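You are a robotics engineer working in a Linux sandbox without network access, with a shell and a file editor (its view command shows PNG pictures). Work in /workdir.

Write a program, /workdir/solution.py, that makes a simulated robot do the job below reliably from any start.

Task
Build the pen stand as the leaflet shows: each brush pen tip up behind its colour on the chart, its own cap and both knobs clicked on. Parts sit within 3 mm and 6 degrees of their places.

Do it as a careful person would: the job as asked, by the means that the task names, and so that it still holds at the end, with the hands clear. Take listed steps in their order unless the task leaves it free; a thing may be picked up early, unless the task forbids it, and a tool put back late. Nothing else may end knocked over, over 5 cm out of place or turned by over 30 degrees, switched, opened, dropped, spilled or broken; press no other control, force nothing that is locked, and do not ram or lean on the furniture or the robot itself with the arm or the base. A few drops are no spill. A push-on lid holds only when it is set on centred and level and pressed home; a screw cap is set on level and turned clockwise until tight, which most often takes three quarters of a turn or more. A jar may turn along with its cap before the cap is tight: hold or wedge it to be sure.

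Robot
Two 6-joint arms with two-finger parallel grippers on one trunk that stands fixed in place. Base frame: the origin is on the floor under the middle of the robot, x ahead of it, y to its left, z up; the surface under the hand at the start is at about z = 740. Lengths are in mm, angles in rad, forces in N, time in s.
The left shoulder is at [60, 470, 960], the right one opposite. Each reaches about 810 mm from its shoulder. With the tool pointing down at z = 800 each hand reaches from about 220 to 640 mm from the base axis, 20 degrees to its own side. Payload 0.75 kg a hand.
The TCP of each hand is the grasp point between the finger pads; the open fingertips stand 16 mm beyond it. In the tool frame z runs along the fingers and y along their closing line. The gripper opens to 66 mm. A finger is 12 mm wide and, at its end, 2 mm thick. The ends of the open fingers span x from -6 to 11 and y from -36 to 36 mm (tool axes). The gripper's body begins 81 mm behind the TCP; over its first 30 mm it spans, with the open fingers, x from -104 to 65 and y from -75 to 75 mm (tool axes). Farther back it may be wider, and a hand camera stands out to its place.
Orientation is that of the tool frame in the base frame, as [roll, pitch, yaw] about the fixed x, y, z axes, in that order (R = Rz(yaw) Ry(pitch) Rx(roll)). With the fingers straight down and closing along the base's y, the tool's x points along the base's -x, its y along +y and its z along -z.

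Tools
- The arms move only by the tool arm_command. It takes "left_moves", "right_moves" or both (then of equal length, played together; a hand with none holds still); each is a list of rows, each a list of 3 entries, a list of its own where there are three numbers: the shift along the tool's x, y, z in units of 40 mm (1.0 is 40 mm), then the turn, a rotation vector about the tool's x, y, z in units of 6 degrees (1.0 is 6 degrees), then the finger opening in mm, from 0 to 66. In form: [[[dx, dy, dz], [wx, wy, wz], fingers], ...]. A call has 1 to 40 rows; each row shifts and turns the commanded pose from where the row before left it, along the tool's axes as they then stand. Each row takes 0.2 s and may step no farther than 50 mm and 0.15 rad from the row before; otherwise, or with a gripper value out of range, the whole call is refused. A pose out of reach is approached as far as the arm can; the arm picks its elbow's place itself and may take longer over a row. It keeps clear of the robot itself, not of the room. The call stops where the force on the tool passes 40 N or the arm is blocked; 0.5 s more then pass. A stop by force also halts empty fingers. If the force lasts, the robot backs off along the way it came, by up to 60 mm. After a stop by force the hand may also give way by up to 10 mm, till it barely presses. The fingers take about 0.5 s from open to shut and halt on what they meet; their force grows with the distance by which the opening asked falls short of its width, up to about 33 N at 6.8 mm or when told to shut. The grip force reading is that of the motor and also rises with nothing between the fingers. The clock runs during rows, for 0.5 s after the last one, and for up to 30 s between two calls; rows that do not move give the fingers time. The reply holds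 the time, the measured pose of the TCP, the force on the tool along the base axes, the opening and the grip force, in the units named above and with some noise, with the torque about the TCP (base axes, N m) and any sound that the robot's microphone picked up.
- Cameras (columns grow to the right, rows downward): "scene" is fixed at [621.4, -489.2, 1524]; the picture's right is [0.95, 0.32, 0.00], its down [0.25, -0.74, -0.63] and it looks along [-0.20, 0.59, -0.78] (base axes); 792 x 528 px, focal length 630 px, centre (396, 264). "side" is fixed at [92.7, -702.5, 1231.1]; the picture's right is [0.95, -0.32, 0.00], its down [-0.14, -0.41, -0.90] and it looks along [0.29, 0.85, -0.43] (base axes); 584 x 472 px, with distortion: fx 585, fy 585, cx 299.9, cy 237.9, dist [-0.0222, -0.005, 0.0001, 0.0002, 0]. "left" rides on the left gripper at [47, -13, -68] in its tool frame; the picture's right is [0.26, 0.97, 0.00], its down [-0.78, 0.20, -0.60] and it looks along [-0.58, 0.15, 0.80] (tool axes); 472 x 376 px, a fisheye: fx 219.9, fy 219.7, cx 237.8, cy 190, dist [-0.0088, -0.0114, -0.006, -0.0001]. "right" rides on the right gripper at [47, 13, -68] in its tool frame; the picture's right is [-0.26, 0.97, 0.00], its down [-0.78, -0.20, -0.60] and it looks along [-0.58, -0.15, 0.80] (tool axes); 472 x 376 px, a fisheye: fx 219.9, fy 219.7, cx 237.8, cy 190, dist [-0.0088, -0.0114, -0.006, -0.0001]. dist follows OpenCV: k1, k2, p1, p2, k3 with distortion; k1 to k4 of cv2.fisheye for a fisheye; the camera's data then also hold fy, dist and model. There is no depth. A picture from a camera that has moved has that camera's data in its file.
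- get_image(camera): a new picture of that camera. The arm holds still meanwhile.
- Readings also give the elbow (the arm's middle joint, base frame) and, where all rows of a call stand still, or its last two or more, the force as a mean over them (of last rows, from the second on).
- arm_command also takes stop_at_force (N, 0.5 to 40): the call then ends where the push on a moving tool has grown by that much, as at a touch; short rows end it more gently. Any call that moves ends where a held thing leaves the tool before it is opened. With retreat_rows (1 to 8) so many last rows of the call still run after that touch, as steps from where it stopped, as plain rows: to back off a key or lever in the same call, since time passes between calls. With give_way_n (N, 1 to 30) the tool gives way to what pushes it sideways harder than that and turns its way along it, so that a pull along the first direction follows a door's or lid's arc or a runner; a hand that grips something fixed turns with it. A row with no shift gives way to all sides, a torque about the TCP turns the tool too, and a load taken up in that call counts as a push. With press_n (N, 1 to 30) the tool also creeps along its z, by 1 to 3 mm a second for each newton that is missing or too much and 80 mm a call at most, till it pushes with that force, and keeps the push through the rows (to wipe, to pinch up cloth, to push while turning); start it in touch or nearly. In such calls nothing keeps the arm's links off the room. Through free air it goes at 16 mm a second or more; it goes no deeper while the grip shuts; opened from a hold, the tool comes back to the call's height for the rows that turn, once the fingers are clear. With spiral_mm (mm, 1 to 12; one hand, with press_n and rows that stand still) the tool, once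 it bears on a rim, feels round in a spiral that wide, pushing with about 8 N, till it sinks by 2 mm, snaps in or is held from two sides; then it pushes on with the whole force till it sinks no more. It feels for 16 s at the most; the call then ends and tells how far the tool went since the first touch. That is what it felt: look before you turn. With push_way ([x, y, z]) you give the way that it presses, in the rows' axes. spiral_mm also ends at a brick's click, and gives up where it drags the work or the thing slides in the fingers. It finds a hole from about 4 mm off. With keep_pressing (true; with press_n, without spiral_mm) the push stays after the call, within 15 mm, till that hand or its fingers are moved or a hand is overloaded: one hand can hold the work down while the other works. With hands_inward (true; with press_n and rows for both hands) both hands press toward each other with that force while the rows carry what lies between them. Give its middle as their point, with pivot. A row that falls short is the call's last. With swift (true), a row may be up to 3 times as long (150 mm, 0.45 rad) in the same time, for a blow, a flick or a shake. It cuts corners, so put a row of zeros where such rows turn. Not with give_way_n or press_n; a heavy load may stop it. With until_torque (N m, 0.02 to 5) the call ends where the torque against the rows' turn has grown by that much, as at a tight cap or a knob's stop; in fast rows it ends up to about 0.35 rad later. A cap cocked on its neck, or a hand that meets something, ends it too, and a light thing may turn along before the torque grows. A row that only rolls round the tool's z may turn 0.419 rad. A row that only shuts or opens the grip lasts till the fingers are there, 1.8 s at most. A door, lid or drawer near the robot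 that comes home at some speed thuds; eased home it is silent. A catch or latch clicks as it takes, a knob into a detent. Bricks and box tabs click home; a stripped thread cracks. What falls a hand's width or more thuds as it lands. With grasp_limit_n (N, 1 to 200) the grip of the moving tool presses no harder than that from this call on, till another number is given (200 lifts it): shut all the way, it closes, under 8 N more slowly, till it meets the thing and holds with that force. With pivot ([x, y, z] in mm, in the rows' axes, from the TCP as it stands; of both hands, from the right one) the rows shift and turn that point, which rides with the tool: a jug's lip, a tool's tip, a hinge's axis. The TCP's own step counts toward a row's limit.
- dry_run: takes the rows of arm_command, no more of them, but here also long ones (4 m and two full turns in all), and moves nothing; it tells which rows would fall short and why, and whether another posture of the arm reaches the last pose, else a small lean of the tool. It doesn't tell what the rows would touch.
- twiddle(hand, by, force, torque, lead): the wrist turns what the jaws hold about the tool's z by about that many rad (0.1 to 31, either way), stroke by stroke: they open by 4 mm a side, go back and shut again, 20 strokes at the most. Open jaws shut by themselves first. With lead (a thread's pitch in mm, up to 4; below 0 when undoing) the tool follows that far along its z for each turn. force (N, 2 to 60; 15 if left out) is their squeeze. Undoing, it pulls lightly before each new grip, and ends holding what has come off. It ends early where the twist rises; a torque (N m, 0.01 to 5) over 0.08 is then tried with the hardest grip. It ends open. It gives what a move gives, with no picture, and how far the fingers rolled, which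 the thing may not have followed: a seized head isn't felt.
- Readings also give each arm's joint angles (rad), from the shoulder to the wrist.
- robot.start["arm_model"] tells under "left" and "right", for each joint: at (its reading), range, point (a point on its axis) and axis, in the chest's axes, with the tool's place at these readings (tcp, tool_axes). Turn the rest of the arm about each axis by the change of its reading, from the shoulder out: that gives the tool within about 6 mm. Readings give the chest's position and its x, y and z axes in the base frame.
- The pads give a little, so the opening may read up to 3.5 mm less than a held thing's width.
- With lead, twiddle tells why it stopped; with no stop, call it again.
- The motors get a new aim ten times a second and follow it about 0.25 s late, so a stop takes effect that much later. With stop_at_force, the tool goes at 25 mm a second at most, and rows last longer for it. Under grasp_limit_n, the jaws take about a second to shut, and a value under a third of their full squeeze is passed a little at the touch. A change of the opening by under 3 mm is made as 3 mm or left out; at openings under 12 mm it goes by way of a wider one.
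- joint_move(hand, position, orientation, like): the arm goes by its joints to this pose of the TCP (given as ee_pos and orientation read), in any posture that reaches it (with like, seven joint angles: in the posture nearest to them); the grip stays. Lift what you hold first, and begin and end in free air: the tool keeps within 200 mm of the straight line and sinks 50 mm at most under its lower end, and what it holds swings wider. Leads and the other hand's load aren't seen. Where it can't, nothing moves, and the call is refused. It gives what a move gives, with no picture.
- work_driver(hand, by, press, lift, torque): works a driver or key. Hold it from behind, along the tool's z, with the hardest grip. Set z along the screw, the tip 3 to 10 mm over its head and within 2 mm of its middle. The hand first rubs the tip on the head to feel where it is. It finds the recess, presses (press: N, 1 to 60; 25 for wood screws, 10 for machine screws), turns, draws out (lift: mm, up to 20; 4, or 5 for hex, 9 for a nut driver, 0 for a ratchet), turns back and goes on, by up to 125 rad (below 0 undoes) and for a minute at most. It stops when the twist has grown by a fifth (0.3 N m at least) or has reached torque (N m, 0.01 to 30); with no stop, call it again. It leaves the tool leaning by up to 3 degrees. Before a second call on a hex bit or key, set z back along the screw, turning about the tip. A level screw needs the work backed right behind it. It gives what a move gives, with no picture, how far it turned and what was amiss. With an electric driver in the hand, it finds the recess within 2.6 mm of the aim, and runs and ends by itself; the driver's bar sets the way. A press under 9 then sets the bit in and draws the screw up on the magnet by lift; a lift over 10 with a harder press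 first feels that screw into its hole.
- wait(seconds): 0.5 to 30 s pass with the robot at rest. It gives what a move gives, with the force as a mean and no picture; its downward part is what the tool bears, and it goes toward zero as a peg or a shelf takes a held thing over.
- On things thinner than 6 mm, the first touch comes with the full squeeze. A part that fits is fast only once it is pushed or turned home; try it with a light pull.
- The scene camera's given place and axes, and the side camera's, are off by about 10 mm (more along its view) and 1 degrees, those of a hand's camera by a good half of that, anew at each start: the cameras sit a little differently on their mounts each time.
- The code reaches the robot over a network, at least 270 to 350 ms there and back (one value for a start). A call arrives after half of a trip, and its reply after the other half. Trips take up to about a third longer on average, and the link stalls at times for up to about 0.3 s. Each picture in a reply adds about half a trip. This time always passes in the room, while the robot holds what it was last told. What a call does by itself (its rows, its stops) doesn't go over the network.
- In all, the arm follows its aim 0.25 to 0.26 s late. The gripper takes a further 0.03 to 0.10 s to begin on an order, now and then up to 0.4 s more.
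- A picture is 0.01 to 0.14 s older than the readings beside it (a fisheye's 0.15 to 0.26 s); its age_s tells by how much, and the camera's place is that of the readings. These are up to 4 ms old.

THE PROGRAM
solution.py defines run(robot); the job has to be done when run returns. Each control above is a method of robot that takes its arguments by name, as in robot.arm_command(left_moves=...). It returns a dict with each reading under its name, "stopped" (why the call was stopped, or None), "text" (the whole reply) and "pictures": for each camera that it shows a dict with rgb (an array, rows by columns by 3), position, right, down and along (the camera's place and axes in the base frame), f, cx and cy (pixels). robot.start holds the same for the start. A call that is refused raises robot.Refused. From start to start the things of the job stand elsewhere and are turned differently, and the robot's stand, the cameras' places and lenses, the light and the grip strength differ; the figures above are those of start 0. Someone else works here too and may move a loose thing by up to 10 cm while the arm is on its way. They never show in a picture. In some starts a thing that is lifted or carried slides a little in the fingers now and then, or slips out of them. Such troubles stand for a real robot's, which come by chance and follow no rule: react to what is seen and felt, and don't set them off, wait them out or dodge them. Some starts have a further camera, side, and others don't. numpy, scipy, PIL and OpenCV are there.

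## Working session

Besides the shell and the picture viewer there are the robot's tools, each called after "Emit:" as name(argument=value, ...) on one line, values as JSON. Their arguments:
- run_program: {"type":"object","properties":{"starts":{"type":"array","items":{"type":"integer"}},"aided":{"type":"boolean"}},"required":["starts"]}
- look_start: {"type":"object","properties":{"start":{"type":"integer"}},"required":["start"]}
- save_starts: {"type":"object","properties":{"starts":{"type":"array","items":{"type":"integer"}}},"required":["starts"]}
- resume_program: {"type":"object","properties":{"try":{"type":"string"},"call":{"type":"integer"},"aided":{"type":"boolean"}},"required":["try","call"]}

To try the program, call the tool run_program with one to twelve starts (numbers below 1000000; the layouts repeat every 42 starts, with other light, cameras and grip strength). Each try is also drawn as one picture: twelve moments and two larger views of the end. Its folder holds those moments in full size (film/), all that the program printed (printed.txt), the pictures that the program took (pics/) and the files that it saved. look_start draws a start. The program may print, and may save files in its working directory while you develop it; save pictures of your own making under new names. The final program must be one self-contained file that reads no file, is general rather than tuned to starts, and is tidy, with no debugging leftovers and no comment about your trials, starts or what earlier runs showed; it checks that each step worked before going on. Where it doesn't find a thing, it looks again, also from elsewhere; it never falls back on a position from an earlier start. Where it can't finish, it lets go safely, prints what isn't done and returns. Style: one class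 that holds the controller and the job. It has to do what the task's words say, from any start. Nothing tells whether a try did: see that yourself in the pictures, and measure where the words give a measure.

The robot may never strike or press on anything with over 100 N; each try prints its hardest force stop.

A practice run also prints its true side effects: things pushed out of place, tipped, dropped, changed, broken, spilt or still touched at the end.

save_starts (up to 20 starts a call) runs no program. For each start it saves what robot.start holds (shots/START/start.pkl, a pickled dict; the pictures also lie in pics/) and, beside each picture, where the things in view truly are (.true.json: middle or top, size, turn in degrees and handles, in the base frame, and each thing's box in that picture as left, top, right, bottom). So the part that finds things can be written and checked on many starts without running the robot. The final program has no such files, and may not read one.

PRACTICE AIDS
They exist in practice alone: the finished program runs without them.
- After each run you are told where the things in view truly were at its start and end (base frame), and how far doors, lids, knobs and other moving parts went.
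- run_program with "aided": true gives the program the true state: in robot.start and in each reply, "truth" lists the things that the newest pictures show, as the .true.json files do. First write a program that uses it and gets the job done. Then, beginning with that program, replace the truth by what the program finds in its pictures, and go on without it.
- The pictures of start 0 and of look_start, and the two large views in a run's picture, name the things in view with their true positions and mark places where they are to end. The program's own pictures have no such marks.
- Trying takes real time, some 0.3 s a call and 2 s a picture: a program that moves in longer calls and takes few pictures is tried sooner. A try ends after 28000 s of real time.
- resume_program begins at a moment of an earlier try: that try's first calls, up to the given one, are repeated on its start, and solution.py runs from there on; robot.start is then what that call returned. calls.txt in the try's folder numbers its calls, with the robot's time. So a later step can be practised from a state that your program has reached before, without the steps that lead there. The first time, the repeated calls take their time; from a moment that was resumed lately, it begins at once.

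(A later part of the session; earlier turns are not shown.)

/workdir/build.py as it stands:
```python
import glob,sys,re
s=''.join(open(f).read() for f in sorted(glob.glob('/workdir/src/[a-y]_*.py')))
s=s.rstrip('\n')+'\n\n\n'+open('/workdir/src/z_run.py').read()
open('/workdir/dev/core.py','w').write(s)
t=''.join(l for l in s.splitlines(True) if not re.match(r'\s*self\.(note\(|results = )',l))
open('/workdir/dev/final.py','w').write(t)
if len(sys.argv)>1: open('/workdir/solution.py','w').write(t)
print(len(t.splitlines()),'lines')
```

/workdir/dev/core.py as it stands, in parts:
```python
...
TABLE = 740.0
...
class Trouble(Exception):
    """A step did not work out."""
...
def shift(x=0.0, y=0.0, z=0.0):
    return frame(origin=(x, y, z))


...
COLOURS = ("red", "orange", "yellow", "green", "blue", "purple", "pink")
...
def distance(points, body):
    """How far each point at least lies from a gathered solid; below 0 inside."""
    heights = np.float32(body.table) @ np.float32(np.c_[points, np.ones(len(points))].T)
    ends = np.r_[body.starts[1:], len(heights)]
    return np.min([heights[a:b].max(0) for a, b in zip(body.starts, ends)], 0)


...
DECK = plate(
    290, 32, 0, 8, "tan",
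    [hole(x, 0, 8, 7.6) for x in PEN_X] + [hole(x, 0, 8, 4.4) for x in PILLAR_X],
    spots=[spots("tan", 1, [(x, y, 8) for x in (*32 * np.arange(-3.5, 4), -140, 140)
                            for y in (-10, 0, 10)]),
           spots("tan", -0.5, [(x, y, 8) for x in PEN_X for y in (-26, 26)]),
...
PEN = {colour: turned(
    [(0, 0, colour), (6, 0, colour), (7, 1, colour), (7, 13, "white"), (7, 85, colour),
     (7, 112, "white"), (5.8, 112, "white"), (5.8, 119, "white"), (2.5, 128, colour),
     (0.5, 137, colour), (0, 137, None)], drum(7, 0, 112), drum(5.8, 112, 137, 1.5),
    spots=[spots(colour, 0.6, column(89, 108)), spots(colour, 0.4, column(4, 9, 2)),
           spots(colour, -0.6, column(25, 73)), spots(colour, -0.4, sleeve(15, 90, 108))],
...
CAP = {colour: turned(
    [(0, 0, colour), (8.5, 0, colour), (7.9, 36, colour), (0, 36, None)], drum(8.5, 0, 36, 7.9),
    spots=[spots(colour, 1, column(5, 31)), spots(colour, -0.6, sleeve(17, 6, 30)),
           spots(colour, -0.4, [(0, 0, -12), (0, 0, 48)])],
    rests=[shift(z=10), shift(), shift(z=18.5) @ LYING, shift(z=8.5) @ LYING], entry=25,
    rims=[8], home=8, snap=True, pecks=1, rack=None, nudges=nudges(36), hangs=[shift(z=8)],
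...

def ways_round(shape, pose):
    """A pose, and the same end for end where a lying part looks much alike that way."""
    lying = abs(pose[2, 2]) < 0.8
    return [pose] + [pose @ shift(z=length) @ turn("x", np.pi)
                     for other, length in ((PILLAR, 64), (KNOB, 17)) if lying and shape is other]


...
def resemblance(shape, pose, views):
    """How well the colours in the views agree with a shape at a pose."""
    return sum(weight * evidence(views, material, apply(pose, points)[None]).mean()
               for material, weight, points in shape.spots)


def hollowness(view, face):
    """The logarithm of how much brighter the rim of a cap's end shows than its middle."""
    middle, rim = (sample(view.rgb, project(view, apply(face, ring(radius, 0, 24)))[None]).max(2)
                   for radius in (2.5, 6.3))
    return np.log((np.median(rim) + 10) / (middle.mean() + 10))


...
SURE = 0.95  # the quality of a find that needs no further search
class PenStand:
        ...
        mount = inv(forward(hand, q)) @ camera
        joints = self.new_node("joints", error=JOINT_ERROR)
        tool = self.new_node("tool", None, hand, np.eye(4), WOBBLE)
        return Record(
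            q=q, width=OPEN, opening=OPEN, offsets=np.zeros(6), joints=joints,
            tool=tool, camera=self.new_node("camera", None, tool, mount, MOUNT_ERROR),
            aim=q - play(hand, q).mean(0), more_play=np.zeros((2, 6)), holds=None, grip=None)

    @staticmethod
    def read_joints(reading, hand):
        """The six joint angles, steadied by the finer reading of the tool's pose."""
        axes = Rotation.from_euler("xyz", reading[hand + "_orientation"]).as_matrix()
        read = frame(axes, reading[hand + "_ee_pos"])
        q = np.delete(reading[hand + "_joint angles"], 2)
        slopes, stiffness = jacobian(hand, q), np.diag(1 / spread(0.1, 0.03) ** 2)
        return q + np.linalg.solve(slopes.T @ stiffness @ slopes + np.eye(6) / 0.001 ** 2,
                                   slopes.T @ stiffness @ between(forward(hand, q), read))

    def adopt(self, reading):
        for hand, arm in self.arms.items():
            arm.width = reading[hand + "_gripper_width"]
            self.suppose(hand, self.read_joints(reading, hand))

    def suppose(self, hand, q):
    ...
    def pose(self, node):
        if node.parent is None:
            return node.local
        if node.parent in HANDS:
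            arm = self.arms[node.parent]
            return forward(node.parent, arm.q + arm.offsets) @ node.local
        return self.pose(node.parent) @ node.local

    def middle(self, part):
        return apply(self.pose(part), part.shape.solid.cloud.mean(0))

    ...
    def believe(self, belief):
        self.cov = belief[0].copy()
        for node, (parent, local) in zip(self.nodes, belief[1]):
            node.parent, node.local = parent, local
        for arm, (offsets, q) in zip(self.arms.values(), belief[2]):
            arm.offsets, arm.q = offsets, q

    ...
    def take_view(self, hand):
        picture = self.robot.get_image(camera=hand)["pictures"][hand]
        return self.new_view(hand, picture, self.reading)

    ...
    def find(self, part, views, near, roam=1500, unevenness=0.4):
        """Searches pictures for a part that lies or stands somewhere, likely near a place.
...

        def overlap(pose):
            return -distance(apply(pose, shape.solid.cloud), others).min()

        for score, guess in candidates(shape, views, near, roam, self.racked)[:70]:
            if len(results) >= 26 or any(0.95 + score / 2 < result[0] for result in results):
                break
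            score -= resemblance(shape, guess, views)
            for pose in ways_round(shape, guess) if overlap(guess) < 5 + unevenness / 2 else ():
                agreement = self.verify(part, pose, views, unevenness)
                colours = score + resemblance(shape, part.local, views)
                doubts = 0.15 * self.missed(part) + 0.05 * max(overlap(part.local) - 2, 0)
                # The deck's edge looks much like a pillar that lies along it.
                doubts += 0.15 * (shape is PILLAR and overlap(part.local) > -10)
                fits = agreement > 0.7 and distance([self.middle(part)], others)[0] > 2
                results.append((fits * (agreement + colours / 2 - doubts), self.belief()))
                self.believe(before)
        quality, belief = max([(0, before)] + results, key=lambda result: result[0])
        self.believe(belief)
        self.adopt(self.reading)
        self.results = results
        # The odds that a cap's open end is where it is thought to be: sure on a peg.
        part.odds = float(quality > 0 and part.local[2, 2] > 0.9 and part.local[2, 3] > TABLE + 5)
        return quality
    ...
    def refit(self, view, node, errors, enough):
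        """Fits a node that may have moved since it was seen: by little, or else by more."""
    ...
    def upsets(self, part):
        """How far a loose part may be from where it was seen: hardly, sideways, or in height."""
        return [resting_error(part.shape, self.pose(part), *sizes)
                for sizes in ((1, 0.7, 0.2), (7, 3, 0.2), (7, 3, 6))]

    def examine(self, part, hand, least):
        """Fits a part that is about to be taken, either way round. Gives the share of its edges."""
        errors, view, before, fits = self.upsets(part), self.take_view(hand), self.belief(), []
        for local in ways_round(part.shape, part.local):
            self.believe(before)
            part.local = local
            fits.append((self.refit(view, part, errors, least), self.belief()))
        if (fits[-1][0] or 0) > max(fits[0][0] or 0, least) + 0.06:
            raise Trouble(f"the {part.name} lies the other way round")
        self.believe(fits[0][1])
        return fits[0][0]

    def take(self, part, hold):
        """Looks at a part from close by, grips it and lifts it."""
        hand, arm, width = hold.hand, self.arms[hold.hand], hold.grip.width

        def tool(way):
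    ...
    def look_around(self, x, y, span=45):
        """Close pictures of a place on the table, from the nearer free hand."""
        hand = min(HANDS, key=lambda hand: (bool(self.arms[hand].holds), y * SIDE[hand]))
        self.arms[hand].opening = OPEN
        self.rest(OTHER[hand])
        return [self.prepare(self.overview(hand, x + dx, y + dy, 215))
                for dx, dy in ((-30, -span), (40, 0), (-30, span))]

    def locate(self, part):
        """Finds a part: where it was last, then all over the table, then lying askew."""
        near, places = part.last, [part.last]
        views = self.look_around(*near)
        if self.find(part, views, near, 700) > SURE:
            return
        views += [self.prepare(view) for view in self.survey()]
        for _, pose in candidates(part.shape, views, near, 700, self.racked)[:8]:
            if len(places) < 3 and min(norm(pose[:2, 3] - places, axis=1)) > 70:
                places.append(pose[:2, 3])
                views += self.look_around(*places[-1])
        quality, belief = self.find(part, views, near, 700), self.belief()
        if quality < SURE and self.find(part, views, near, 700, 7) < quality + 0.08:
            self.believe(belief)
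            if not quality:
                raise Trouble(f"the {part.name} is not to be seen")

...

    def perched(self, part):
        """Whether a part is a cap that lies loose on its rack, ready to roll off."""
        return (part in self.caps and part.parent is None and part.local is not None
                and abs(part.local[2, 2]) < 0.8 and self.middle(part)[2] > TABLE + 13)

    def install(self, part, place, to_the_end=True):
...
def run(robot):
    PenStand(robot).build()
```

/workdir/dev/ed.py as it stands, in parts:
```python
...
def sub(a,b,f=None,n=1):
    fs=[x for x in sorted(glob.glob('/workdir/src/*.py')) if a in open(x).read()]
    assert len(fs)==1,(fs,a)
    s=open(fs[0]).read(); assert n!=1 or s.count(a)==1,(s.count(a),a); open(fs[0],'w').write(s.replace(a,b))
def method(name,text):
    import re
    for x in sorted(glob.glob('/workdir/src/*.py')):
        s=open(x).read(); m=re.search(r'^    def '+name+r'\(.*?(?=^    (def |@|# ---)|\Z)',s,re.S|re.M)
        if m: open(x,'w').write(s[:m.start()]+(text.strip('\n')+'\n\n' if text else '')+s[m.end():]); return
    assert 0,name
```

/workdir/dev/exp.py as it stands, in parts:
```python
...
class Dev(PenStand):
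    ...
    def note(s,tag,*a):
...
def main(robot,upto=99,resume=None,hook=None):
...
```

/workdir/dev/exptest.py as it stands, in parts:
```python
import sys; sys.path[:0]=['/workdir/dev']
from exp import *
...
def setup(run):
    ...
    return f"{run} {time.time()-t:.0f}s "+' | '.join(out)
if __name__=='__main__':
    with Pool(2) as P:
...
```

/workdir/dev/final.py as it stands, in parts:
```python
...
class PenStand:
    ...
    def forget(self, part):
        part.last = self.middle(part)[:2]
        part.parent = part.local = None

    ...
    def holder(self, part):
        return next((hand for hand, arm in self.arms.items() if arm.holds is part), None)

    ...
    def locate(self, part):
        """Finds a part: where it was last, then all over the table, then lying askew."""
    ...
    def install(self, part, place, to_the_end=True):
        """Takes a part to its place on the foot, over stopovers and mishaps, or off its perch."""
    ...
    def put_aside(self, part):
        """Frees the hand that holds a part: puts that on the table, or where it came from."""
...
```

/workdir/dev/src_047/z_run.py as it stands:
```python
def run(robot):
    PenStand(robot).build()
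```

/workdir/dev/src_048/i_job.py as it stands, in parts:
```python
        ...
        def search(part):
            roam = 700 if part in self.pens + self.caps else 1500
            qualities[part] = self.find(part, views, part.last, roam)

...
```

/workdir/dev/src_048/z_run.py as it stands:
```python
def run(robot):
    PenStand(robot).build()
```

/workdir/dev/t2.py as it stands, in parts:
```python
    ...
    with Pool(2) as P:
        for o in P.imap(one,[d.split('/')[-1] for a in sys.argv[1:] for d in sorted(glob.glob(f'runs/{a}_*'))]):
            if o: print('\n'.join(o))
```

View /workdir/v/a.png

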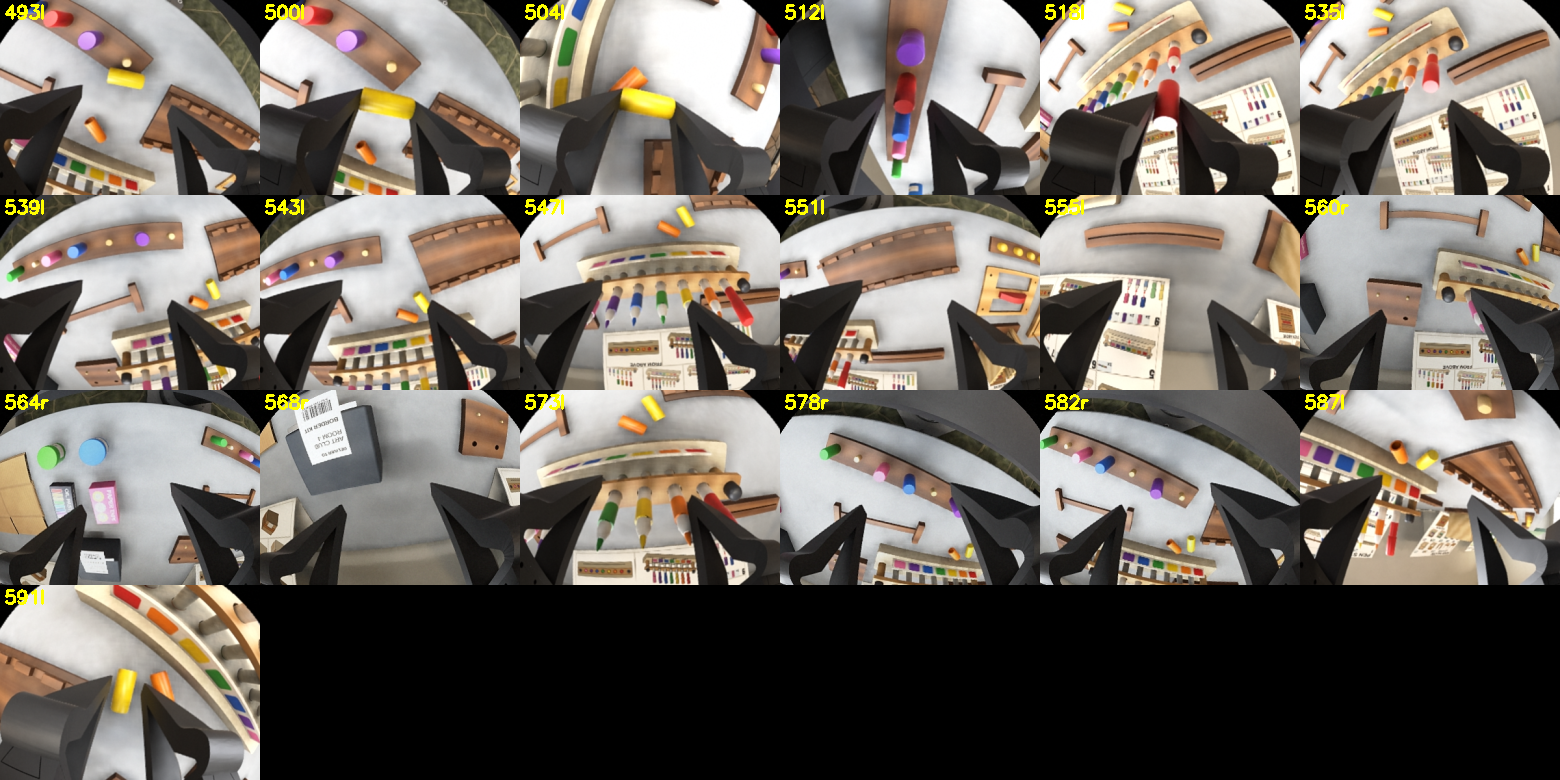

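```bash
cd /workdir && cat > dev/t4.py <<'EOF'
import sys,glob; sys.path[:0]=['/workdir/dev']
from exptest import *
def one(run):
    try: ps,D,views,was=setup(run)
    except Exception as e: return run+' '+repr(e)[:40]
    own=[];gap=[];wrong=[]
    for fam,parts in ((CAP,ps.caps),(PEN,ps.pens)):
        R=np.array([[resemblance(fam[c],was[p],views) for c in COLOURS] for p in parts if was[p] is not None])
        if len(R)<7: continue
        d=np.diag(R); O=R-9*np.eye(7)
        k=(d-O.max(1)).argmin(); own.append(f"own {d.min():.2f} lead {(d-O.max(1)).min():.2f}({COLOURS[k][:3]})")
    return run[:3]+run[9:]+' '+' | '.join(own)
if __name__=='__main__':
    with Pool(2) as P:
        for o in P.imap(one,[d.split('/')[-1] for a in sys.argv[1:] for d in sorted(glob.glob(f'runs/{a}_*'))]): print(o,flush=True)
EOF
timeout 150 python3 dev/t4.py 046 042 041; grep -n "^SURE" src/*.py; grep -n "def solids" -A12 src/d_filter.py; grep -n "source" src/d_filter.py src/a_geometry.py
```

```text
046126 own 0.43 lead 0.33(pin) | own 0.59 lead 0.29(yel)
046137 own 0.53 lead 0.39(yel) | own 0.60 lead 0.53(ora)
src/d_filter.py:9:SURE = 0.95  # the quality of a find that needs no further search
148:    def solids(self, but=(), seen_by=None):
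149-        """The hands and all known parts as (solid, pose) pairs."""
150-        things = [(arm.tool, gripper(round(arm.width + 1.4 * bool(arm.holds)), hand != seen_by))
151-                  for hand, arm in self.arms.items()]
152-        things += [(part, part.shape.solid) for part in self.parts if part.local is not None]
153-        return [(body, self.pose(node)) for node, body in things if node not in but]
154-
155-    # ------------------------------------------------------------ seeing
156-
157-    def take_view(self, hand):
158-        picture = self.robot.get_image(camera=hand)["pictures"][hand]
159-        return self.new_view(hand, picture, self.reading)
160-
```

```bash
cd /workdir && grep -n "source" src/*.py | cut -c1-140; python3 - <<'EOF'
import sys; sys.path[:0]=['dev']
from ed import *
sub('''def ways_round(shape, pose):
    """A pose, and the same end for end where a lying part looks much alike that way."""
    lying = abs(pose[2, 2]) < 0.8
''','''def lookalikes(shape, pose):
    """A pose and those that look much the same: end for end, or one hole farther along."""
    if shape is DECK:
        return [pose @ shift(32 * holes) for holes in (0, -1, 1)]
    lying = abs(pose[2, 2]) < 0.8
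''')
sub("for pose in ways_round(shape, guess) if overlap(guess) < 5 + unevenness / 2 else ():",
    "for pose in lookalikes(shape, guess) if overlap(guess) < 5 + unevenness / 2 else ():")
method('examine','''
    def examine(self, part, hand, least):
        """Fits a part that is about to be taken, if it lies as thought. Gives how well it fits."""
        errors, view, before, fits = self.upsets(part), self.take_view(hand), self.belief(), []
        for local in lookalikes(part.shape, part.local):
            self.believe(before)
            part.local = local
            fits.append((self.refit(view, part, errors, least), self.belief()))
        self.note('alike', [fit[0] for fit in fits])
        share, belief = max(fits, key=lambda fit: fit[0] or 0)
        if (share or 0) > max(fits[0][0] or 0, least) + 0.06:
            self.believe(belief)
            raise Trouble(f"the {part.name} lies otherwise than it seemed")
        self.believe(fits[0][1])
        return fits[0][0]
''')
sub('''def hollowness(view, face):''','''def miscoloured(shape, pose, views):
    """Whether the views show a pen or a cap of another colour at a pose."""
    kinds = [kind for family in (PEN, CAP) if shape in family.values() for kind in family.values()]
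    return any(resemblance(kind, pose, views) > resemblance(shape, pose, views) + 0.15
               for kind in kinds)


def hollowness(view, face):''')
sub('''                fits = agreement > 0.7 and distance([self.middle(part)], others)[0] > 2
''','''                fits = (agreement > 0.7 and distance([self.middle(part)], others)[0] > 2
                        and not miscoloured(shape, part.local, views))
''')
sub('''        views = self.look_around(*near)
        if self.find(part, views, near, 700) > SURE:''','''        views = self.look_around(*near)
        for cap in self.caps:  # others that lie close by may have rolled too
            if self.lying(cap) and norm(self.middle(cap)[:2] - near) < 100:
                before, odds = self.belief(), cap.odds
                if self.find(cap, views, self.middle(cap)[:2], 300) < SURE:
                    self.believe(before)
                    cap.odds = odds
        if self.find(part, views, near, 700) > SURE:''')
sub('''    def perched(self, part):
        """Whether a part is a cap that lies loose on its rack, ready to roll off."""
        return (part in self.caps and part.parent is None and part.local is not None
                and abs(part.local[2, 2]) < 0.8 and self.middle(part)[2] > TABLE + 13)
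''','''    @staticmethod
    def lying(part):
        return part.parent is None and part.local is not None and abs(part.local[2, 2]) < 0.8

    def perched(self, part):
        """Whether a part is a cap that lies loose on its rack, ready to roll off."""
        return part in self.caps and self.lying(part) and self.middle(part)[2] > TABLE + 13
''')
EOF
sed -n 28,34p dev/final.py; grep -n "def believe" -B6 -A10 src/d_filter.py; grep -n ways_round -r src dev/*.py | grep -v "core.py\|final.py\|solution_"
```

```text
src/h_work.py:98:        part.source = self.pose(part)
src/i_job.py:298:                        self.station(part.shape, part.source),


class Record(SimpleNamespace):
    """A bag of values that equals only itself."""
    __eq__, __ne__, __hash__ = object.__eq__, object.__ne__, object.__hash__


135-        self.cov = (self.cov + self.cov.T) / 2
136-
137-    def belief(self):
138-        return (self.cov.copy(), [(node.parent, node.local) for node in self.nodes],
139-                [(arm.offsets, arm.q) for arm in self.arms.values()])
140-
141:    def believe(self, belief):
142-        self.cov = belief[0].copy()
143-        for node, (parent, local) in zip(self.nodes, belief[1]):
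144-            node.parent, node.local = parent, local
145-        for arm, (offsets, q) in zip(self.arms.values(), belief[2]):
146-            arm.offsets, arm.q = offsets, q
147-
148-    def solids(self, but=(), seen_by=None):
149-        """The hands and all known parts as (solid, pose) pairs."""
150-        things = [(arm.tool, gripper(round(arm.width + 1.4 * bool(arm.holds)), hand != seen_by))
151-                  for hand, arm in self.arms.items()]
```

```bash
cd /workdir && python3 build.py && awk 'length>100' dev/final.py; grep -n "note" build.py; cat > solution.py <<'EOF'
import sys; sys.path[:0]=['/workdir/dev']
from exp import *
def hook(ps):
    jobs=sorted([j for j in ps.todo if ps.perched(j[0])],key=lambda j:ps.middle(j[0])[0])
    for c,place in jobs:
        try: ps.install(c,place,False)
        except Trouble as t:
            print('Trouble',t)
            if ps.holder(c): ps.put_aside(c)
    if len(jobs)>1:
        a,b=jobs[0][0],jobs[1][0]; A,B=ps.middle(a),ps.middle(b)
        b.local=a.local.copy(); ps.forget(a)
        ps.locate(a)
        print('stale test',a.name,A.round(),ps.middle(a).round(),b.name,B.round(),None if b.local is None else ps.middle(b).round())
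        ps.todo=[]
def run(robot): main(robot,upto=3,hook=hook)
EOF
```

```text
2307 lines
5:t=''.join(l for l in s.splitlines(True) if not re.match(r'\s*self\.(note\(|results = )',l))
```

Emit:
run_program(starts=[221,210,143], aided=true)

```text
start 221: the program ran to its end; ended at 324 s after 171 calls; force stops 0; side effects: none; picture: runs/049_start221/film.png
truly, at the start (base frame, mm): pen stand foot middle [562.0, 66.0, 752.0], turned -91.0 degrees; pillar middle [616.0, -285.0, 776.0], turned 66.0 degrees; pillar middle [662.0, -179.0, 776.0], turned 118.0 degrees; pen deck middle [460.0, -192.0, 756.0], turned -87.0 degrees; colour chart middle [676.0, 141.0, 765.0], turned -90.0 degrees; red brush pen middle [384.0, 114.0, 759.0], turned -90.0 degrees; orange brush pen middle [384.0, 222.0, 759.0], turned -90.0 degrees; yellow brush pen middle [384.0, 41.0, 759.0], turned -90.0 degrees; green brush pen middle [384.0, 186.0, 759.0], turned -90.0 degrees; blue brush pen middle [384.0, 257.0, 759.0], turned -90.0 degrees; purple brush pen middle [384.0, 77.0, 759.0], turned -90.0 degrees; pink brush pen middle [384.0, 149.0, 759.0], turned -90.0 degrees; pillar knob middle [545.0, -159.0, 765.0], turned -92.0 degrees; pillar knob middle [543.0, -219.0, 765.0], turned -92.0 degrees; red brush pen cap middle [374.0, -146.0, 768.0], turned -101.0 degrees; orange brush pen cap middle [352.0, -264.0, 768.0], turned -101.0 degrees
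truly, at the end (base frame, mm): pen stand foot middle [561.0, 66.0, 752.0], turned -91.0 degrees; pillar middle [567.0, -65.0, 787.0], turned 124.0 degrees; pillar middle [573.0, 195.0, 787.0], turned -134.0 degrees; pen deck middle [570.0, 65.0, 808.0], turned -91.0 degrees; colour chart middle [676.0, 141.0, 765.0], turned -90.0 degrees; red brush pen middle [384.0, 114.0, 759.0], turned -90.0 degrees; orange brush pen middle [384.0, 222.0, 759.0], turned -90.0 degrees; yellow brush pen middle [384.0, 41.0, 759.0], turned -90.0 degrees; green brush pen middle [384.0, 186.0, 759.0], turned -90.0 degrees; blue brush pen middle [384.0, 257.0, 759.0], turned -90.0 degrees; purple brush pen middle [384.0, 77.0, 759.0], turned -90.0 degrees; pink brush pen middle [384.0, 149.0, 759.0], turned -90.0 degrees; pillar knob middle [545.0, -159.0, 765.0], turned -92.0 degrees; pillar knob middle [543.0, -219.0, 765.0], turned -92.0 degrees; red brush pen cap middle [374.0, -146.0, 768.0], turned -101.0 degrees; orange brush pen cap middle [352.0, -264.0, 768.0], turned -101.0 degrees
calls 171 real 297 robot 236 cpu 52 MB 396

start 210: the program ran to its end; ended at 394 s after 150 calls; force stops 0; side effects: none; picture: runs/049_start210/film.png
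truly, at the start (base frame, mm): pen stand foot middle [468.0, 84.0, 752.0], turned -91.0 degrees; pillar middle [360.0, -270.0, 776.0], turned 94.0 degrees; pillar middle [529.0, -232.0, 776.0], turned -72.0 degrees; pen deck middle [371.0, -77.0, 756.0], turned -88.0 degrees; colour chart middle [559.0, 287.0, 765.0], turned -86.0 degrees; red brush pen middle [318.0, 236.0, 759.0], turned -78.0 degrees; orange brush pen middle [296.0, 342.0, 759.0], turned -78.0 degrees; yellow brush pen middle [332.0, 165.0, 759.0], turned -78.0 degrees; green brush pen middle [303.0, 307.0, 759.0], turned -78.0 degrees; blue brush pen middle [289.0, 377.0, 759.0], turned -78.0 degrees; purple brush pen middle [325.0, 200.0, 759.0], turned -78.0 degrees; pink brush pen middle [311.0, 271.0, 759.0], turned -78.0 degrees; pillar knob middle [530.0, -108.0, 765.0], turned -93.0 degrees; pillar knob middle [526.0, -168.0, 765.0], turned -93.0 degrees; red brush pen cap middle [272.0, -7.0, 768.0], turned -97.0 degrees; orange brush pen cap middle [272.0, -121.0, 758.0], turned 157.0 degrees
truly, at the end (base frame, mm): pen stand foot middle [468.0, 84.0, 752.0], turned -91.0 degrees; pillar middle [360.0, -270.0, 776.0], turned 94.0 degrees; pillar middle [529.0, -232.0, 776.0], turned -72.0 degrees; pen deck middle [371.0, -77.0, 756.0], turned -88.0 degrees; colour chart middle [559.0, 287.0, 765.0], turned -86.0 degrees; red brush pen middle [318.0, 236.0, 759.0], turned -78.0 degrees; orange brush pen middle [296.0, 342.0, 759.0], turned -78.0 degrees; yellow brush pen middle [332.0, 165.0, 759.0], turned -78.0 degrees; green brush pen middle [303.0, 307.0, 759.0], turned -78.0 degrees; blue brush pen middle [289.0, 377.0, 759.0], turned -78.0 degrees; purple brush pen middle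 [325.0, 200.0, 759.0], turned -78.0 degrees; pink brush pen middle [311.0, 271.0, 759.0], turned -78.0 degrees; pillar knob middle [530.0, -108.0, 765.0], turned -93.0 degrees; pillar knob middle [526.0, -168.0, 765.0], turned -93.0 degrees; red brush pen cap middle [271.0, -7.0, 768.0], turned -97.0 degrees; orange brush pen cap middle [319.0, -60.0, 748.0], turned 91.0 degrees
stale test orange cap [320. -66. 748.] [318. -60. 757.] yellow cap [369. 114. 748.] [320. -66. 748.]
calls 150 real 407 robot 250 cpu 147 MB 371

start 143: the program ran to its end; ended at 304 s after 108 calls; force stops 0; side effects: none; picture: runs/049_start143/film.png
truly, at the start (base frame, mm): pen stand foot middle [525.0, 25.0, 752.0], turned -90.0 degrees; pillar middle [394.0, 44.0, 776.0], turned 62.0 degrees; pillar middle [616.0, -98.0, 776.0], turned -148.0 degrees; pen deck middle [404.0, -139.0, 756.0], turned -90.0 degrees; colour chart middle [628.0, 241.0, 765.0], turned -77.0 degrees; red brush pen middle [382.0, 177.0, 759.0], turned -104.0 degrees; orange brush pen middle [409.0, 281.0, 759.0], turned -104.0 degrees; yellow brush pen middle [364.0, 106.0, 759.0], turned -104.0 degrees; green brush pen middle [400.0, 246.0, 759.0], turned -104.0 degrees; blue brush pen middle [418.0, 315.0, 759.0], turned -104.0 degrees; purple brush pen middle [373.0, 141.0, 759.0], turned -104.0 degrees; pink brush pen middle [391.0, 211.0, 759.0], turned -104.0 degrees; pillar knob middle [498.0, -198.0, 765.0], turned -89.0 degrees; pillar knob middle [499.0, -258.0, 765.0], turned -89.0 degrees; red brush pen cap middle [315.0, -155.0, 758.0], turned 58.0 degrees; orange brush pen cap middle [297.0, -267.0, 768.0], turned -94.0 degrees
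truly, at the end (base frame, mm): pen stand foot middle [525.0, 25.0, 752.0], turned -90.0 degrees; pillar middle [394.0, 44.0, 776.0], turned 62.0 degrees; pillar middle [616.0, -98.0, 776.0], turned -148.0 degrees; pen deck middle [404.0, -139.0, 756.0], turned -90.0 degrees; colour chart middle [628.0, 241.0, 765.0], turned -77.0 degrees; red brush pen middle [382.0, 177.0, 759.0], turned -104.0 degrees; orange brush pen middle [409.0, 281.0, 759.0], turned -104.0 degrees; yellow brush pen middle [364.0, 106.0, 759.0], turned -104.0 degrees; green brush pen middle [400.0, 246.0, 759.0], turned -104.0 degrees; blue brush pen middle [418.0, 315.0, 759.0], turned -104.0 degrees; purple brush pen middle [373.0, 141.0, 759.0], turned -104.0 degrees; pink brush pen middle [391.0, 211.0, 759.0], turned -104.0 degrees; pillar knob middle [498.0, -198.0, 765.0], turned -89.0 degrees; pillar knob middle [499.0, -258.0, 765.0], turned -89.0 degrees; red brush pen cap middle [351.0, 44.0, 758.0], turned -173.0 degrees; orange brush pen cap middle [297.0, -267.0, 768.0], turned -94.0 degrees
stale test green cap [301.  43. 748.] [301.  45. 757.] red cap [347.  46. 758.] [346.  44. 758.]
calls 108 real 311 robot 193 cpu 109 MB 368
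```

```bash
cd /workdir; cat dev/ed.py | head -40; grep -n "def " src/f_find.py src/d_filter.py; grep alike runs/049_start221/notes.txt | head -20
```

```text
import glob
def sub(a,b,f=None,n=1):
    fs=[x for x in sorted(glob.glob('/workdir/src/*.py')) if a in open(x).read()]
    assert len(fs)==1,(fs,a)
    s=open(fs[0]).read(); assert n!=1 or s.count(a)==1,(s.count(a),a); open(fs[0],'w').write(s.replace(a,b))
def method(name,text):
    import re
    for x in sorted(glob.glob('/workdir/src/*.py')):
        s=open(x).read(); m=re.search(r'^    def '+name+r'\(.*?(?=^    (def |@|# ---)|\Z)',s,re.S|re.M)
        if m: open(x,'w').write(s[:m.start()]+(text.strip('\n')+'\n\n' if text else '')+s[m.end():]); return
    assert 0,name
src/f_find.py:3:    def overview(self, hand, x, y, reach=270):
src/f_find.py:14:    def rematch(self, view, node, enough=0.55):
src/f_find.py:21:    def survey(self):
src/f_find.py:30:    def fit_fingers(self, hand, views):
src/f_find.py:41:    def find_foot(self, views):
src/f_find.py:64:    def calibrate(self):
src/f_find.py:99:    def verify(self, part, pose, views, unevenness):
src/f_find.py:111:    def missed(self, part):
src/f_find.py:117:    def forget(self, part):
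src/f_find.py:121:    def find(self, part, views, near, roam=1500, unevenness=0.4):
src/f_find.py:129:        def overlap(pose):
src/d_filter.py:15:    def __init__(self, robot):
src/d_filter.py:37:    def new_node(self, name, shape=None, parent=None, local=None, error=np.zeros(6)):
src/d_filter.py:45:    def new_arm(self, hand):
src/d_filter.py:59:    def read_joints(reading, hand):
src/d_filter.py:68:    def adopt(self, reading):
src/d_filter.py:73:    def suppose(self, hand, q):
src/d_filter.py:80:    def fade(self, node, usual, kept, error):
src/d_filter.py:87:    def pose(self, node):
src/d_filter.py:95:    def middle(self, part):
src/d_filter.py:98:    def sensitivity(self, node):
src/d_filter.py:109:    def relation(self, base, node):
src/d_filter.py:114:    def loosen(self, node, error):
src/d_filter.py:117:    def assume(self, node, parent, local, error):
src/d_filter.py:123:    def correct(self, change):
src/d_filter.py:130:    def narrow(self, rows, told):
src/d_filter.py:137:    def belief(self):
src/d_filter.py:141:    def believe(self, belief):
src/d_filter.py:148:    def solids(self, but=(), seen_by=None):
src/d_filter.py:157:    def take_view(self, hand):
src/d_filter.py:161:    def new_view(self, hand, picture, reading):
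src/d_filter.py:166:    def prepare(self, view):
src/d_filter.py:187:    def outline(self, view, node, pose):
src/d_filter.py:213:    def match(self, view, node, enough=0.55):
[58] alike [np.float64(0.981651376146789)]
[79] alike [np.float64(1.0)]
[122] alike [np.float64(0.9339622641509434)]
[150] alike [np.float64(0.9614583333333333), np.float64(0.7463465553235907), np.float64(0.775)]
```

```bash
cd /workdir; cat src/f_find.py
```

```text
    # ------------------------------------------------------------ finding things

    def overview(self, hand, x, y, reach=270):
        """A picture from high above a place on the table, or as near to that as the arm gets."""
        for point in np.linspace((x, y, TABLE), (420, -250 * SIDE[hand], TABLE), 12):
            heading = np.degrees(np.arctan2(*(point - shoulder(hand))[1::-1])) / 2
            for lean in range(0, 60, 8):
                q = inverse(hand, self.gaze(hand, point, heading, lean, 0, reach), REACH - 25)
                if q is not None and self.route(hand, q) is not None:
                    self.travel(hand, q)
                    return self.take_view(hand)
        raise Trouble(f"the {hand} hand cannot look there")

    def rematch(self, view, node, enough=0.55):
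        """Fits a node to an earlier picture."""
        self.adopt(view.reading)
        share = self.match(view, node, enough)
        view.pose = self.pose(self.arms[view.hand].camera)
        return share

    def survey(self):
        """Pictures of the whole table."""
        views = []
        for hand in sorted(HANDS, key=lambda hand: abs(self.pose(self.arms[hand].tool)[1, 3])):
            self.rest(OTHER[hand])
            for x, y in ((620, 100), (470, 70), (310, 90), (310, 320), (470, 330), (620, 330)):
                views.append(self.overview(hand, x, -SIDE[hand] * y))
        return views

    def fit_fingers(self, hand, views):
        """Places a camera by its own fingers, which are dark and steady in all its pictures."""
        pictures = [self.lenses[hand]["rgb"]]
        pictures += [view.lens["rgb"] for view in views if view.hand == hand]
        level, change = np.mean(pictures, 0), 3 * np.std(pictures, 0)
        for enough, mix in product((0.96, 0.92, 0.85, 0.7), (0.5, 1, 0)):
            blend = {**self.lenses[hand], "rgb": mix * change + (1 - mix) * level}
            view = self.new_view(hand, blend, self.reading)
            if (self.match(view, self.arms[hand].tool, enough) or 0) >= enough:
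                return

    def find_foot(self, views):
        """Looks for the foot picture by picture, as these do not agree before calibration."""
        results = []
        for view in views:
            self.adopt(self.prepare(view).reading)
            before = self.belief()
            guesses = candidates(FOOT, [view], (480, 40), 1500, self.racked)
            for (_, pose), flip in product(guesses[:2], (0, 1)):
                guess = pose @ turn("z", flip * np.pi) @ shift(y=-2 * ROW_Y * flip)
                self.assume(self.foot, None, guess, spread((14, 14, 0.5), (0.2, 0.2, 3)))
                share = self.match(view, self.foot, 0.85) or 0
                pose, _ = self.relation(self.arms[view.hand].camera, self.foot)
                edges = self.outline(view, self.foot, pose)
                if share >= 0.85 and edges and len(edges.points) > 200:
                    results.append((share, self.belief()))
                self.believe(before)
            if results and max(share for share, _ in results) > 0.97:
                break
        if results:
            self.believe(max(results, key=lambda result: result[0])[1])
        self.adopt(self.reading)
        return bool(results)

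    def calibrate(self):
        """Surveys the table, and learns the robot's errors from its fingers and from the foot."""
        views = self.survey()
        for hand in HANDS:
            self.fit_fingers(hand, views)
        unknown = self.cov.copy()
        if not self.find_foot(views[7:8] + views[1:2] + views):
            for hand, x, y in product(HANDS, (400, 540), (-100, 30, 160)):
                self.rest(OTHER[hand])
                if self.find_foot([self.overview(hand, x, y, 240)]):
                    break
            else:
                raise Trouble("the foot is not to be seen")
        for view in sorted(views, key=lambda view: norm((view.pose - self.foot.local)[:3, 3])):
            self.rematch(view, self.foot, 0.95)
        self.adopt(self.reading)
        close = []
        for hand in (views[-1].hand, views[0].hand):
            at = self.arms[hand].joints.at
            self.rest(OTHER[hand])
            for reach in (240, 200, 170, 170):
                q = self.vantage(hand, self.pose(self.foot)[:3, 3], [self.foot],
                                 lambda: np.linalg.slogdet(self.cov[at, at])[1],
                                 (reach, reach + 60), rolls=(-70, 0, 70))
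                if q is not None:
                    self.travel(hand, q)
                    close.append(self.take_view(hand))
                    self.match(close[-1], self.foot, 0.8)
        # A second pass, starting near the answer, is free of the first one's rough guesses.
        self.cov = unknown
        self.loosen(self.foot, spread((20, 20, 0.5), (0.2, 0.2, 4)))
        for view in close + views:
            self.rematch(view, self.foot, 0.8)
        return [self.prepare(view) for view in views]

    def verify(self, part, pose, views, unevenness):
        """Fits a part that rests near a pose to the nearest pictures. Gives how well they agree."""
        error = resting_error(part.shape, pose, 3 + unevenness / 2, 4 + unevenness, unevenness)
        self.assume(part, None, pose, error)
        shares = []
        for view in sorted(views, key=lambda view: norm(view.pose[:3, 3] - self.middle(part))):
            share = self.rematch(view, part, 0.6)
            shares += [] if share is None else [share]
            if len(shares) == (4 if max(shares, default=0) > 0.55 else 2):
                break
        return sum(sorted(shares)[-3:]) / (min(len(shares), 3) + 0.2)

    def missed(self, part):
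        """How often a part was reached for in vain at the pose that it now seems to have."""
        middle, pose = part.shape.solid.cloud.mean(0), self.pose(part)
        return sum(norm(apply(miss - pose, middle)) < 7 and miss[:3, 2] @ pose[:3, 2] > 0.8
                   for miss in part.misses)

    def forget(self, part):
        part.last = self.middle(part)[:2]
        part.parent = part.local = None

    def find(self, part, views, near, roam=1500, unevenness=0.4):
        """Searches pictures for a part that lies or stands somewhere, likely near a place.

        Gives how convincing the best find is, or 0 if there is none.
        """
        shape, part.parent, part.local = part.shape, None, None
        others, before, results = gather(self.solids()), self.belief(), []

        def overlap(pose):
            return -distance(apply(pose, shape.solid.cloud), others).min()

        for score, guess in candidates(shape, views, near, roam, self.racked)[:70]:
            if len(results) >= 26 or any(0.95 + score / 2 < result[0] for result in results):
                break
            score -= resemblance(shape, guess, views)
            for pose in lookalikes(shape, guess) if overlap(guess) < 5 + unevenness / 2 else ():
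                agreement = self.verify(part, pose, views, unevenness)
                colours = score + resemblance(shape, part.local, views)
                doubts = 0.15 * self.missed(part) + 0.05 * max(overlap(part.local) - 2, 0)
                # The deck's edge looks much like a pillar that lies along it.
                doubts += 0.15 * (shape is PILLAR and overlap(part.local) > -10)
                fits = (agreement > 0.7 and distance([self.middle(part)], others)[0] > 2
                        and not miscoloured(shape, part.local, views))
                results.append((fits * (agreement + colours / 2 - doubts), self.belief()))
                self.believe(before)
        quality, belief = max([(0, before)] + results, key=lambda result: result[0])
        self.believe(belief)
        self.adopt(self.reading)
        self.results = results
        # The odds that a cap's open end is where it is thought to be: sure on a peg.
        part.odds = float(quality > 0 and part.local[2, 2] > 0.9 and part.local[2, 3] > TABLE + 5)
        return quality
```

```bash
cd /workdir; grep -n "    def " src/g_plan.py src/h_work.py src/i_job.py; python3 - <<'E'
import re
s=open('/workdir/src/g_plan.py').read()+open('/workdir/src/h_work.py').read()+open('/workdir/src/i_job.py').read()
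for name in ('locate','lying','examine','orient'):
    m=re.search(r'^    def '+name+r'\(.*?(?=^    (def |@|# ---)|\Z)',s,re.S|re.M)
    print(m.group(0) if m else name+' none')
E
```

```text
src/g_plan.py:3:    def station(self, shape, pose, entry=0.0, tilts=(0,), spins=None):
src/g_plan.py:11:    def too_low(station, grip_pose):
src/g_plan.py:16:    def holds(self, station, hand, grip):
src/g_plan.py:43:    def backed_off(tool, way):
src/g_plan.py:47:    def check_room(self, hold, scene):
src/g_plan.py:66:    def best_hold(self, station, hand, grip, scene, limit):
src/g_plan.py:75:    def best_leg(self, stations, options, scene):
src/g_plan.py:92:    def as_held(self, hand):
src/g_plan.py:96:    def stopovers(self, part, scene):
src/g_plan.py:105:    def free_places(self, shape, rests, scene):
src/g_plan.py:123:    def obstacles(self, part):
src/g_plan.py:127:    def plan(self, part, goal, direct=True):
src/h_work.py:3:    def refit(self, view, node, errors, enough):
src/h_work.py:22:    def sight_landmarks(self, view, but=None):
src/h_work.py:32:    def holder(self, part):
src/h_work.py:35:    def travel_to(self, hand, tool):
src/h_work.py:42:    def upsets(self, part):
src/h_work.py:47:    def examine(self, part, hand, least):
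src/h_work.py:62:    def take(self, part, hold):
src/h_work.py:66:        def tool(way):
src/h_work.py:97:    def grasp(self, part, hold):
src/h_work.py:109:    def gripping(self, hand):
src/h_work.py:113:    def check_grip(self, hand):
src/h_work.py:117:    def allow_slip(self, hand, mm, degrees, sideways=0.05, forced=False):
src/h_work.py:127:    def track(self, hand, eye=None, landmarks=True):
src/h_work.py:151:    def doubt(self, part):
src/h_work.py:158:    def landmarks(self):
src/h_work.py:161:    def watch(self, part, hold):
src/h_work.py:170:    def seat_of(self, hold, height=0.0):
src/h_work.py:181:    def height(self, part, hold):
src/h_work.py:185:    def sink(self, part, hold, rims, floor=-6.0):
src/h_work.py:198:    def put(self, part, hold, fussy=True):
src/h_work.py:221:    def displace(self, part, way):
src/h_work.py:225:    def insert(self, part, hold):
src/h_work.py:249:    def enter(self, part, hold, rim, floor, home):
src/h_work.py:258:        def inside():
src/h_work.py:261:        def off_seat():
src/h_work.py:307:    def feel_in(self, hand):
src/h_work.py:317:    def release(self, hand, gape):
src/h_work.py:329:    def nudge(self, part):
src/h_work.py:345:        def tool(height, along=0.0):
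src/i_job.py:3:    def fence(self, points):
src/i_job.py:18:    def furnish(self):
src/i_job.py:42:    def look_around(self, x, y, span=45):
src/i_job.py:50:    def locate(self, part):
src/i_job.py:73:    def locate_foot(self):
src/i_job.py:96:    def explore(self):
src/i_job.py:100:        def search(part):
src/i_job.py:136:    def recover(self, trouble):
src/i_job.py:156:    def go_to_see(self, hand, point, nodes, doubt, reaches, **options):
src/i_job.py:165:    def sight(self, hand, cap, face):
src/i_job.py:172:    def orient(self, cap):
src/i_job.py:197:    def reverse(self, cap, odds):
src/i_job.py:204:    def seated(self, part, place, hand, foot_in_doubt=True):
src/i_job.py:241:    def settle(self, part, seat, hand):
src/i_job.py:252:    def lying(part):
src/i_job.py:255:    def perched(self, part):
src/i_job.py:259:    def install(self, part, place, to_the_end=True):
src/i_job.py:298:    def put_aside(self, part):
src/i_job.py:324:    def steps(self):
src/i_job.py:337:    def carry_out(self, step):
src/i_job.py:357:    def build(self):
    def locate(self, part):
        """Finds a part: where it was last, then all over the table, then lying askew."""
        near, places = part.last, [part.last]
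        views = self.look_around(*near)
        for cap in self.caps:  # others that lie close by may have rolled too
            if self.lying(cap) and norm(self.middle(cap)[:2] - near) < 100:
                before, odds = self.belief(), cap.odds
                if self.find(cap, views, self.middle(cap)[:2], 300) < SURE:
                    self.believe(before)
                    cap.odds = odds
        if self.find(part, views, near, 700) > SURE:
            return
        views += [self.prepare(view) for view in self.survey()]
        for _, pose in candidates(part.shape, views, near, 700, self.racked)[:8]:
            if len(places) < 3 and min(norm(pose[:2, 3] - places, axis=1)) > 70:
                places.append(pose[:2, 3])
                views += self.look_around(*places[-1])
        quality, belief = self.find(part, views, near, 700), self.belief()
        if quality < SURE and self.find(part, views, near, 700, 7) < quality + 0.08:
            self.believe(belief)
            if not quality:
                raise Trouble(f"the {part.name} is not to be seen")


    def lying(part):
        return part.parent is None and part.local is not None and abs(part.local[2, 2]) < 0.8


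    def examine(self, part, hand, least):
        """Fits a part that is about to be taken, if it lies as thought. Gives how well it fits."""
        errors, view, before, fits = self.upsets(part), self.take_view(hand), self.belief(), []
        for local in lookalikes(part.shape, part.local):
            self.believe(before)
            part.local = local
            fits.append((self.refit(view, part, errors, least), self.belief()))
        self.note('alike', [fit[0] for fit in fits])
        share, belief = max(fits, key=lambda fit: fit[0] or 0)
        if (share or 0) > max(fits[0][0] or 0, least) + 0.06:
            self.believe(belief)
            raise Trouble(f"the {part.name} lies otherwise than it seemed")
        self.believe(fits[0][1])
        return fits[0][0]


    def orient(self, cap):
        """Finds out which end of a cap is the open one, by the shade in its hollow."""
        free = [hand for hand in HANDS if not self.arms[hand].holds]
        for sign, end in ((1, np.eye(4)), (-1, CAP_REVERSED)):
            face = self.pose(cap) @ end
            for hand in sorted(free, key=lambda hand: face[:3, 2] @ (shoulder(hand) - face[:3, 3])):
                if abs(cap.odds) >= 1:
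                    break
                if OTHER[hand] in free:
                    self.rest(OTHER[hand])
                if self.go_to_see(hand, face[:3, 3], [],
                                  lambda: 1 - 12 * self.sight(hand, cap, face),
                                  (115, 140, 170, 210), rolls=(-60, 0, 60), limit=0):
                    view = self.take_view(hand)
                    errors = [np.zeros(6)] if cap.parent else self.upsets(cap)[::2]
                    share = self.refit(view, cap, errors, 0.7) or 0
                    self.note('end', view, cap, end, self.sight(hand, cap, face))
                    if share >= 0.7:
                        seen = self.relation(self.arms[hand].camera, cap)[0] @ end
                        weight = 20 * min(self.sight(hand, cap, face), 0.5)
                        cap.odds += sign * weight * (hollowness(view, seen) - 0.15)
        self.note('odds', cap.odds)
        if cap.odds < 0:
            self.reverse(cap, -cap.odds)
```

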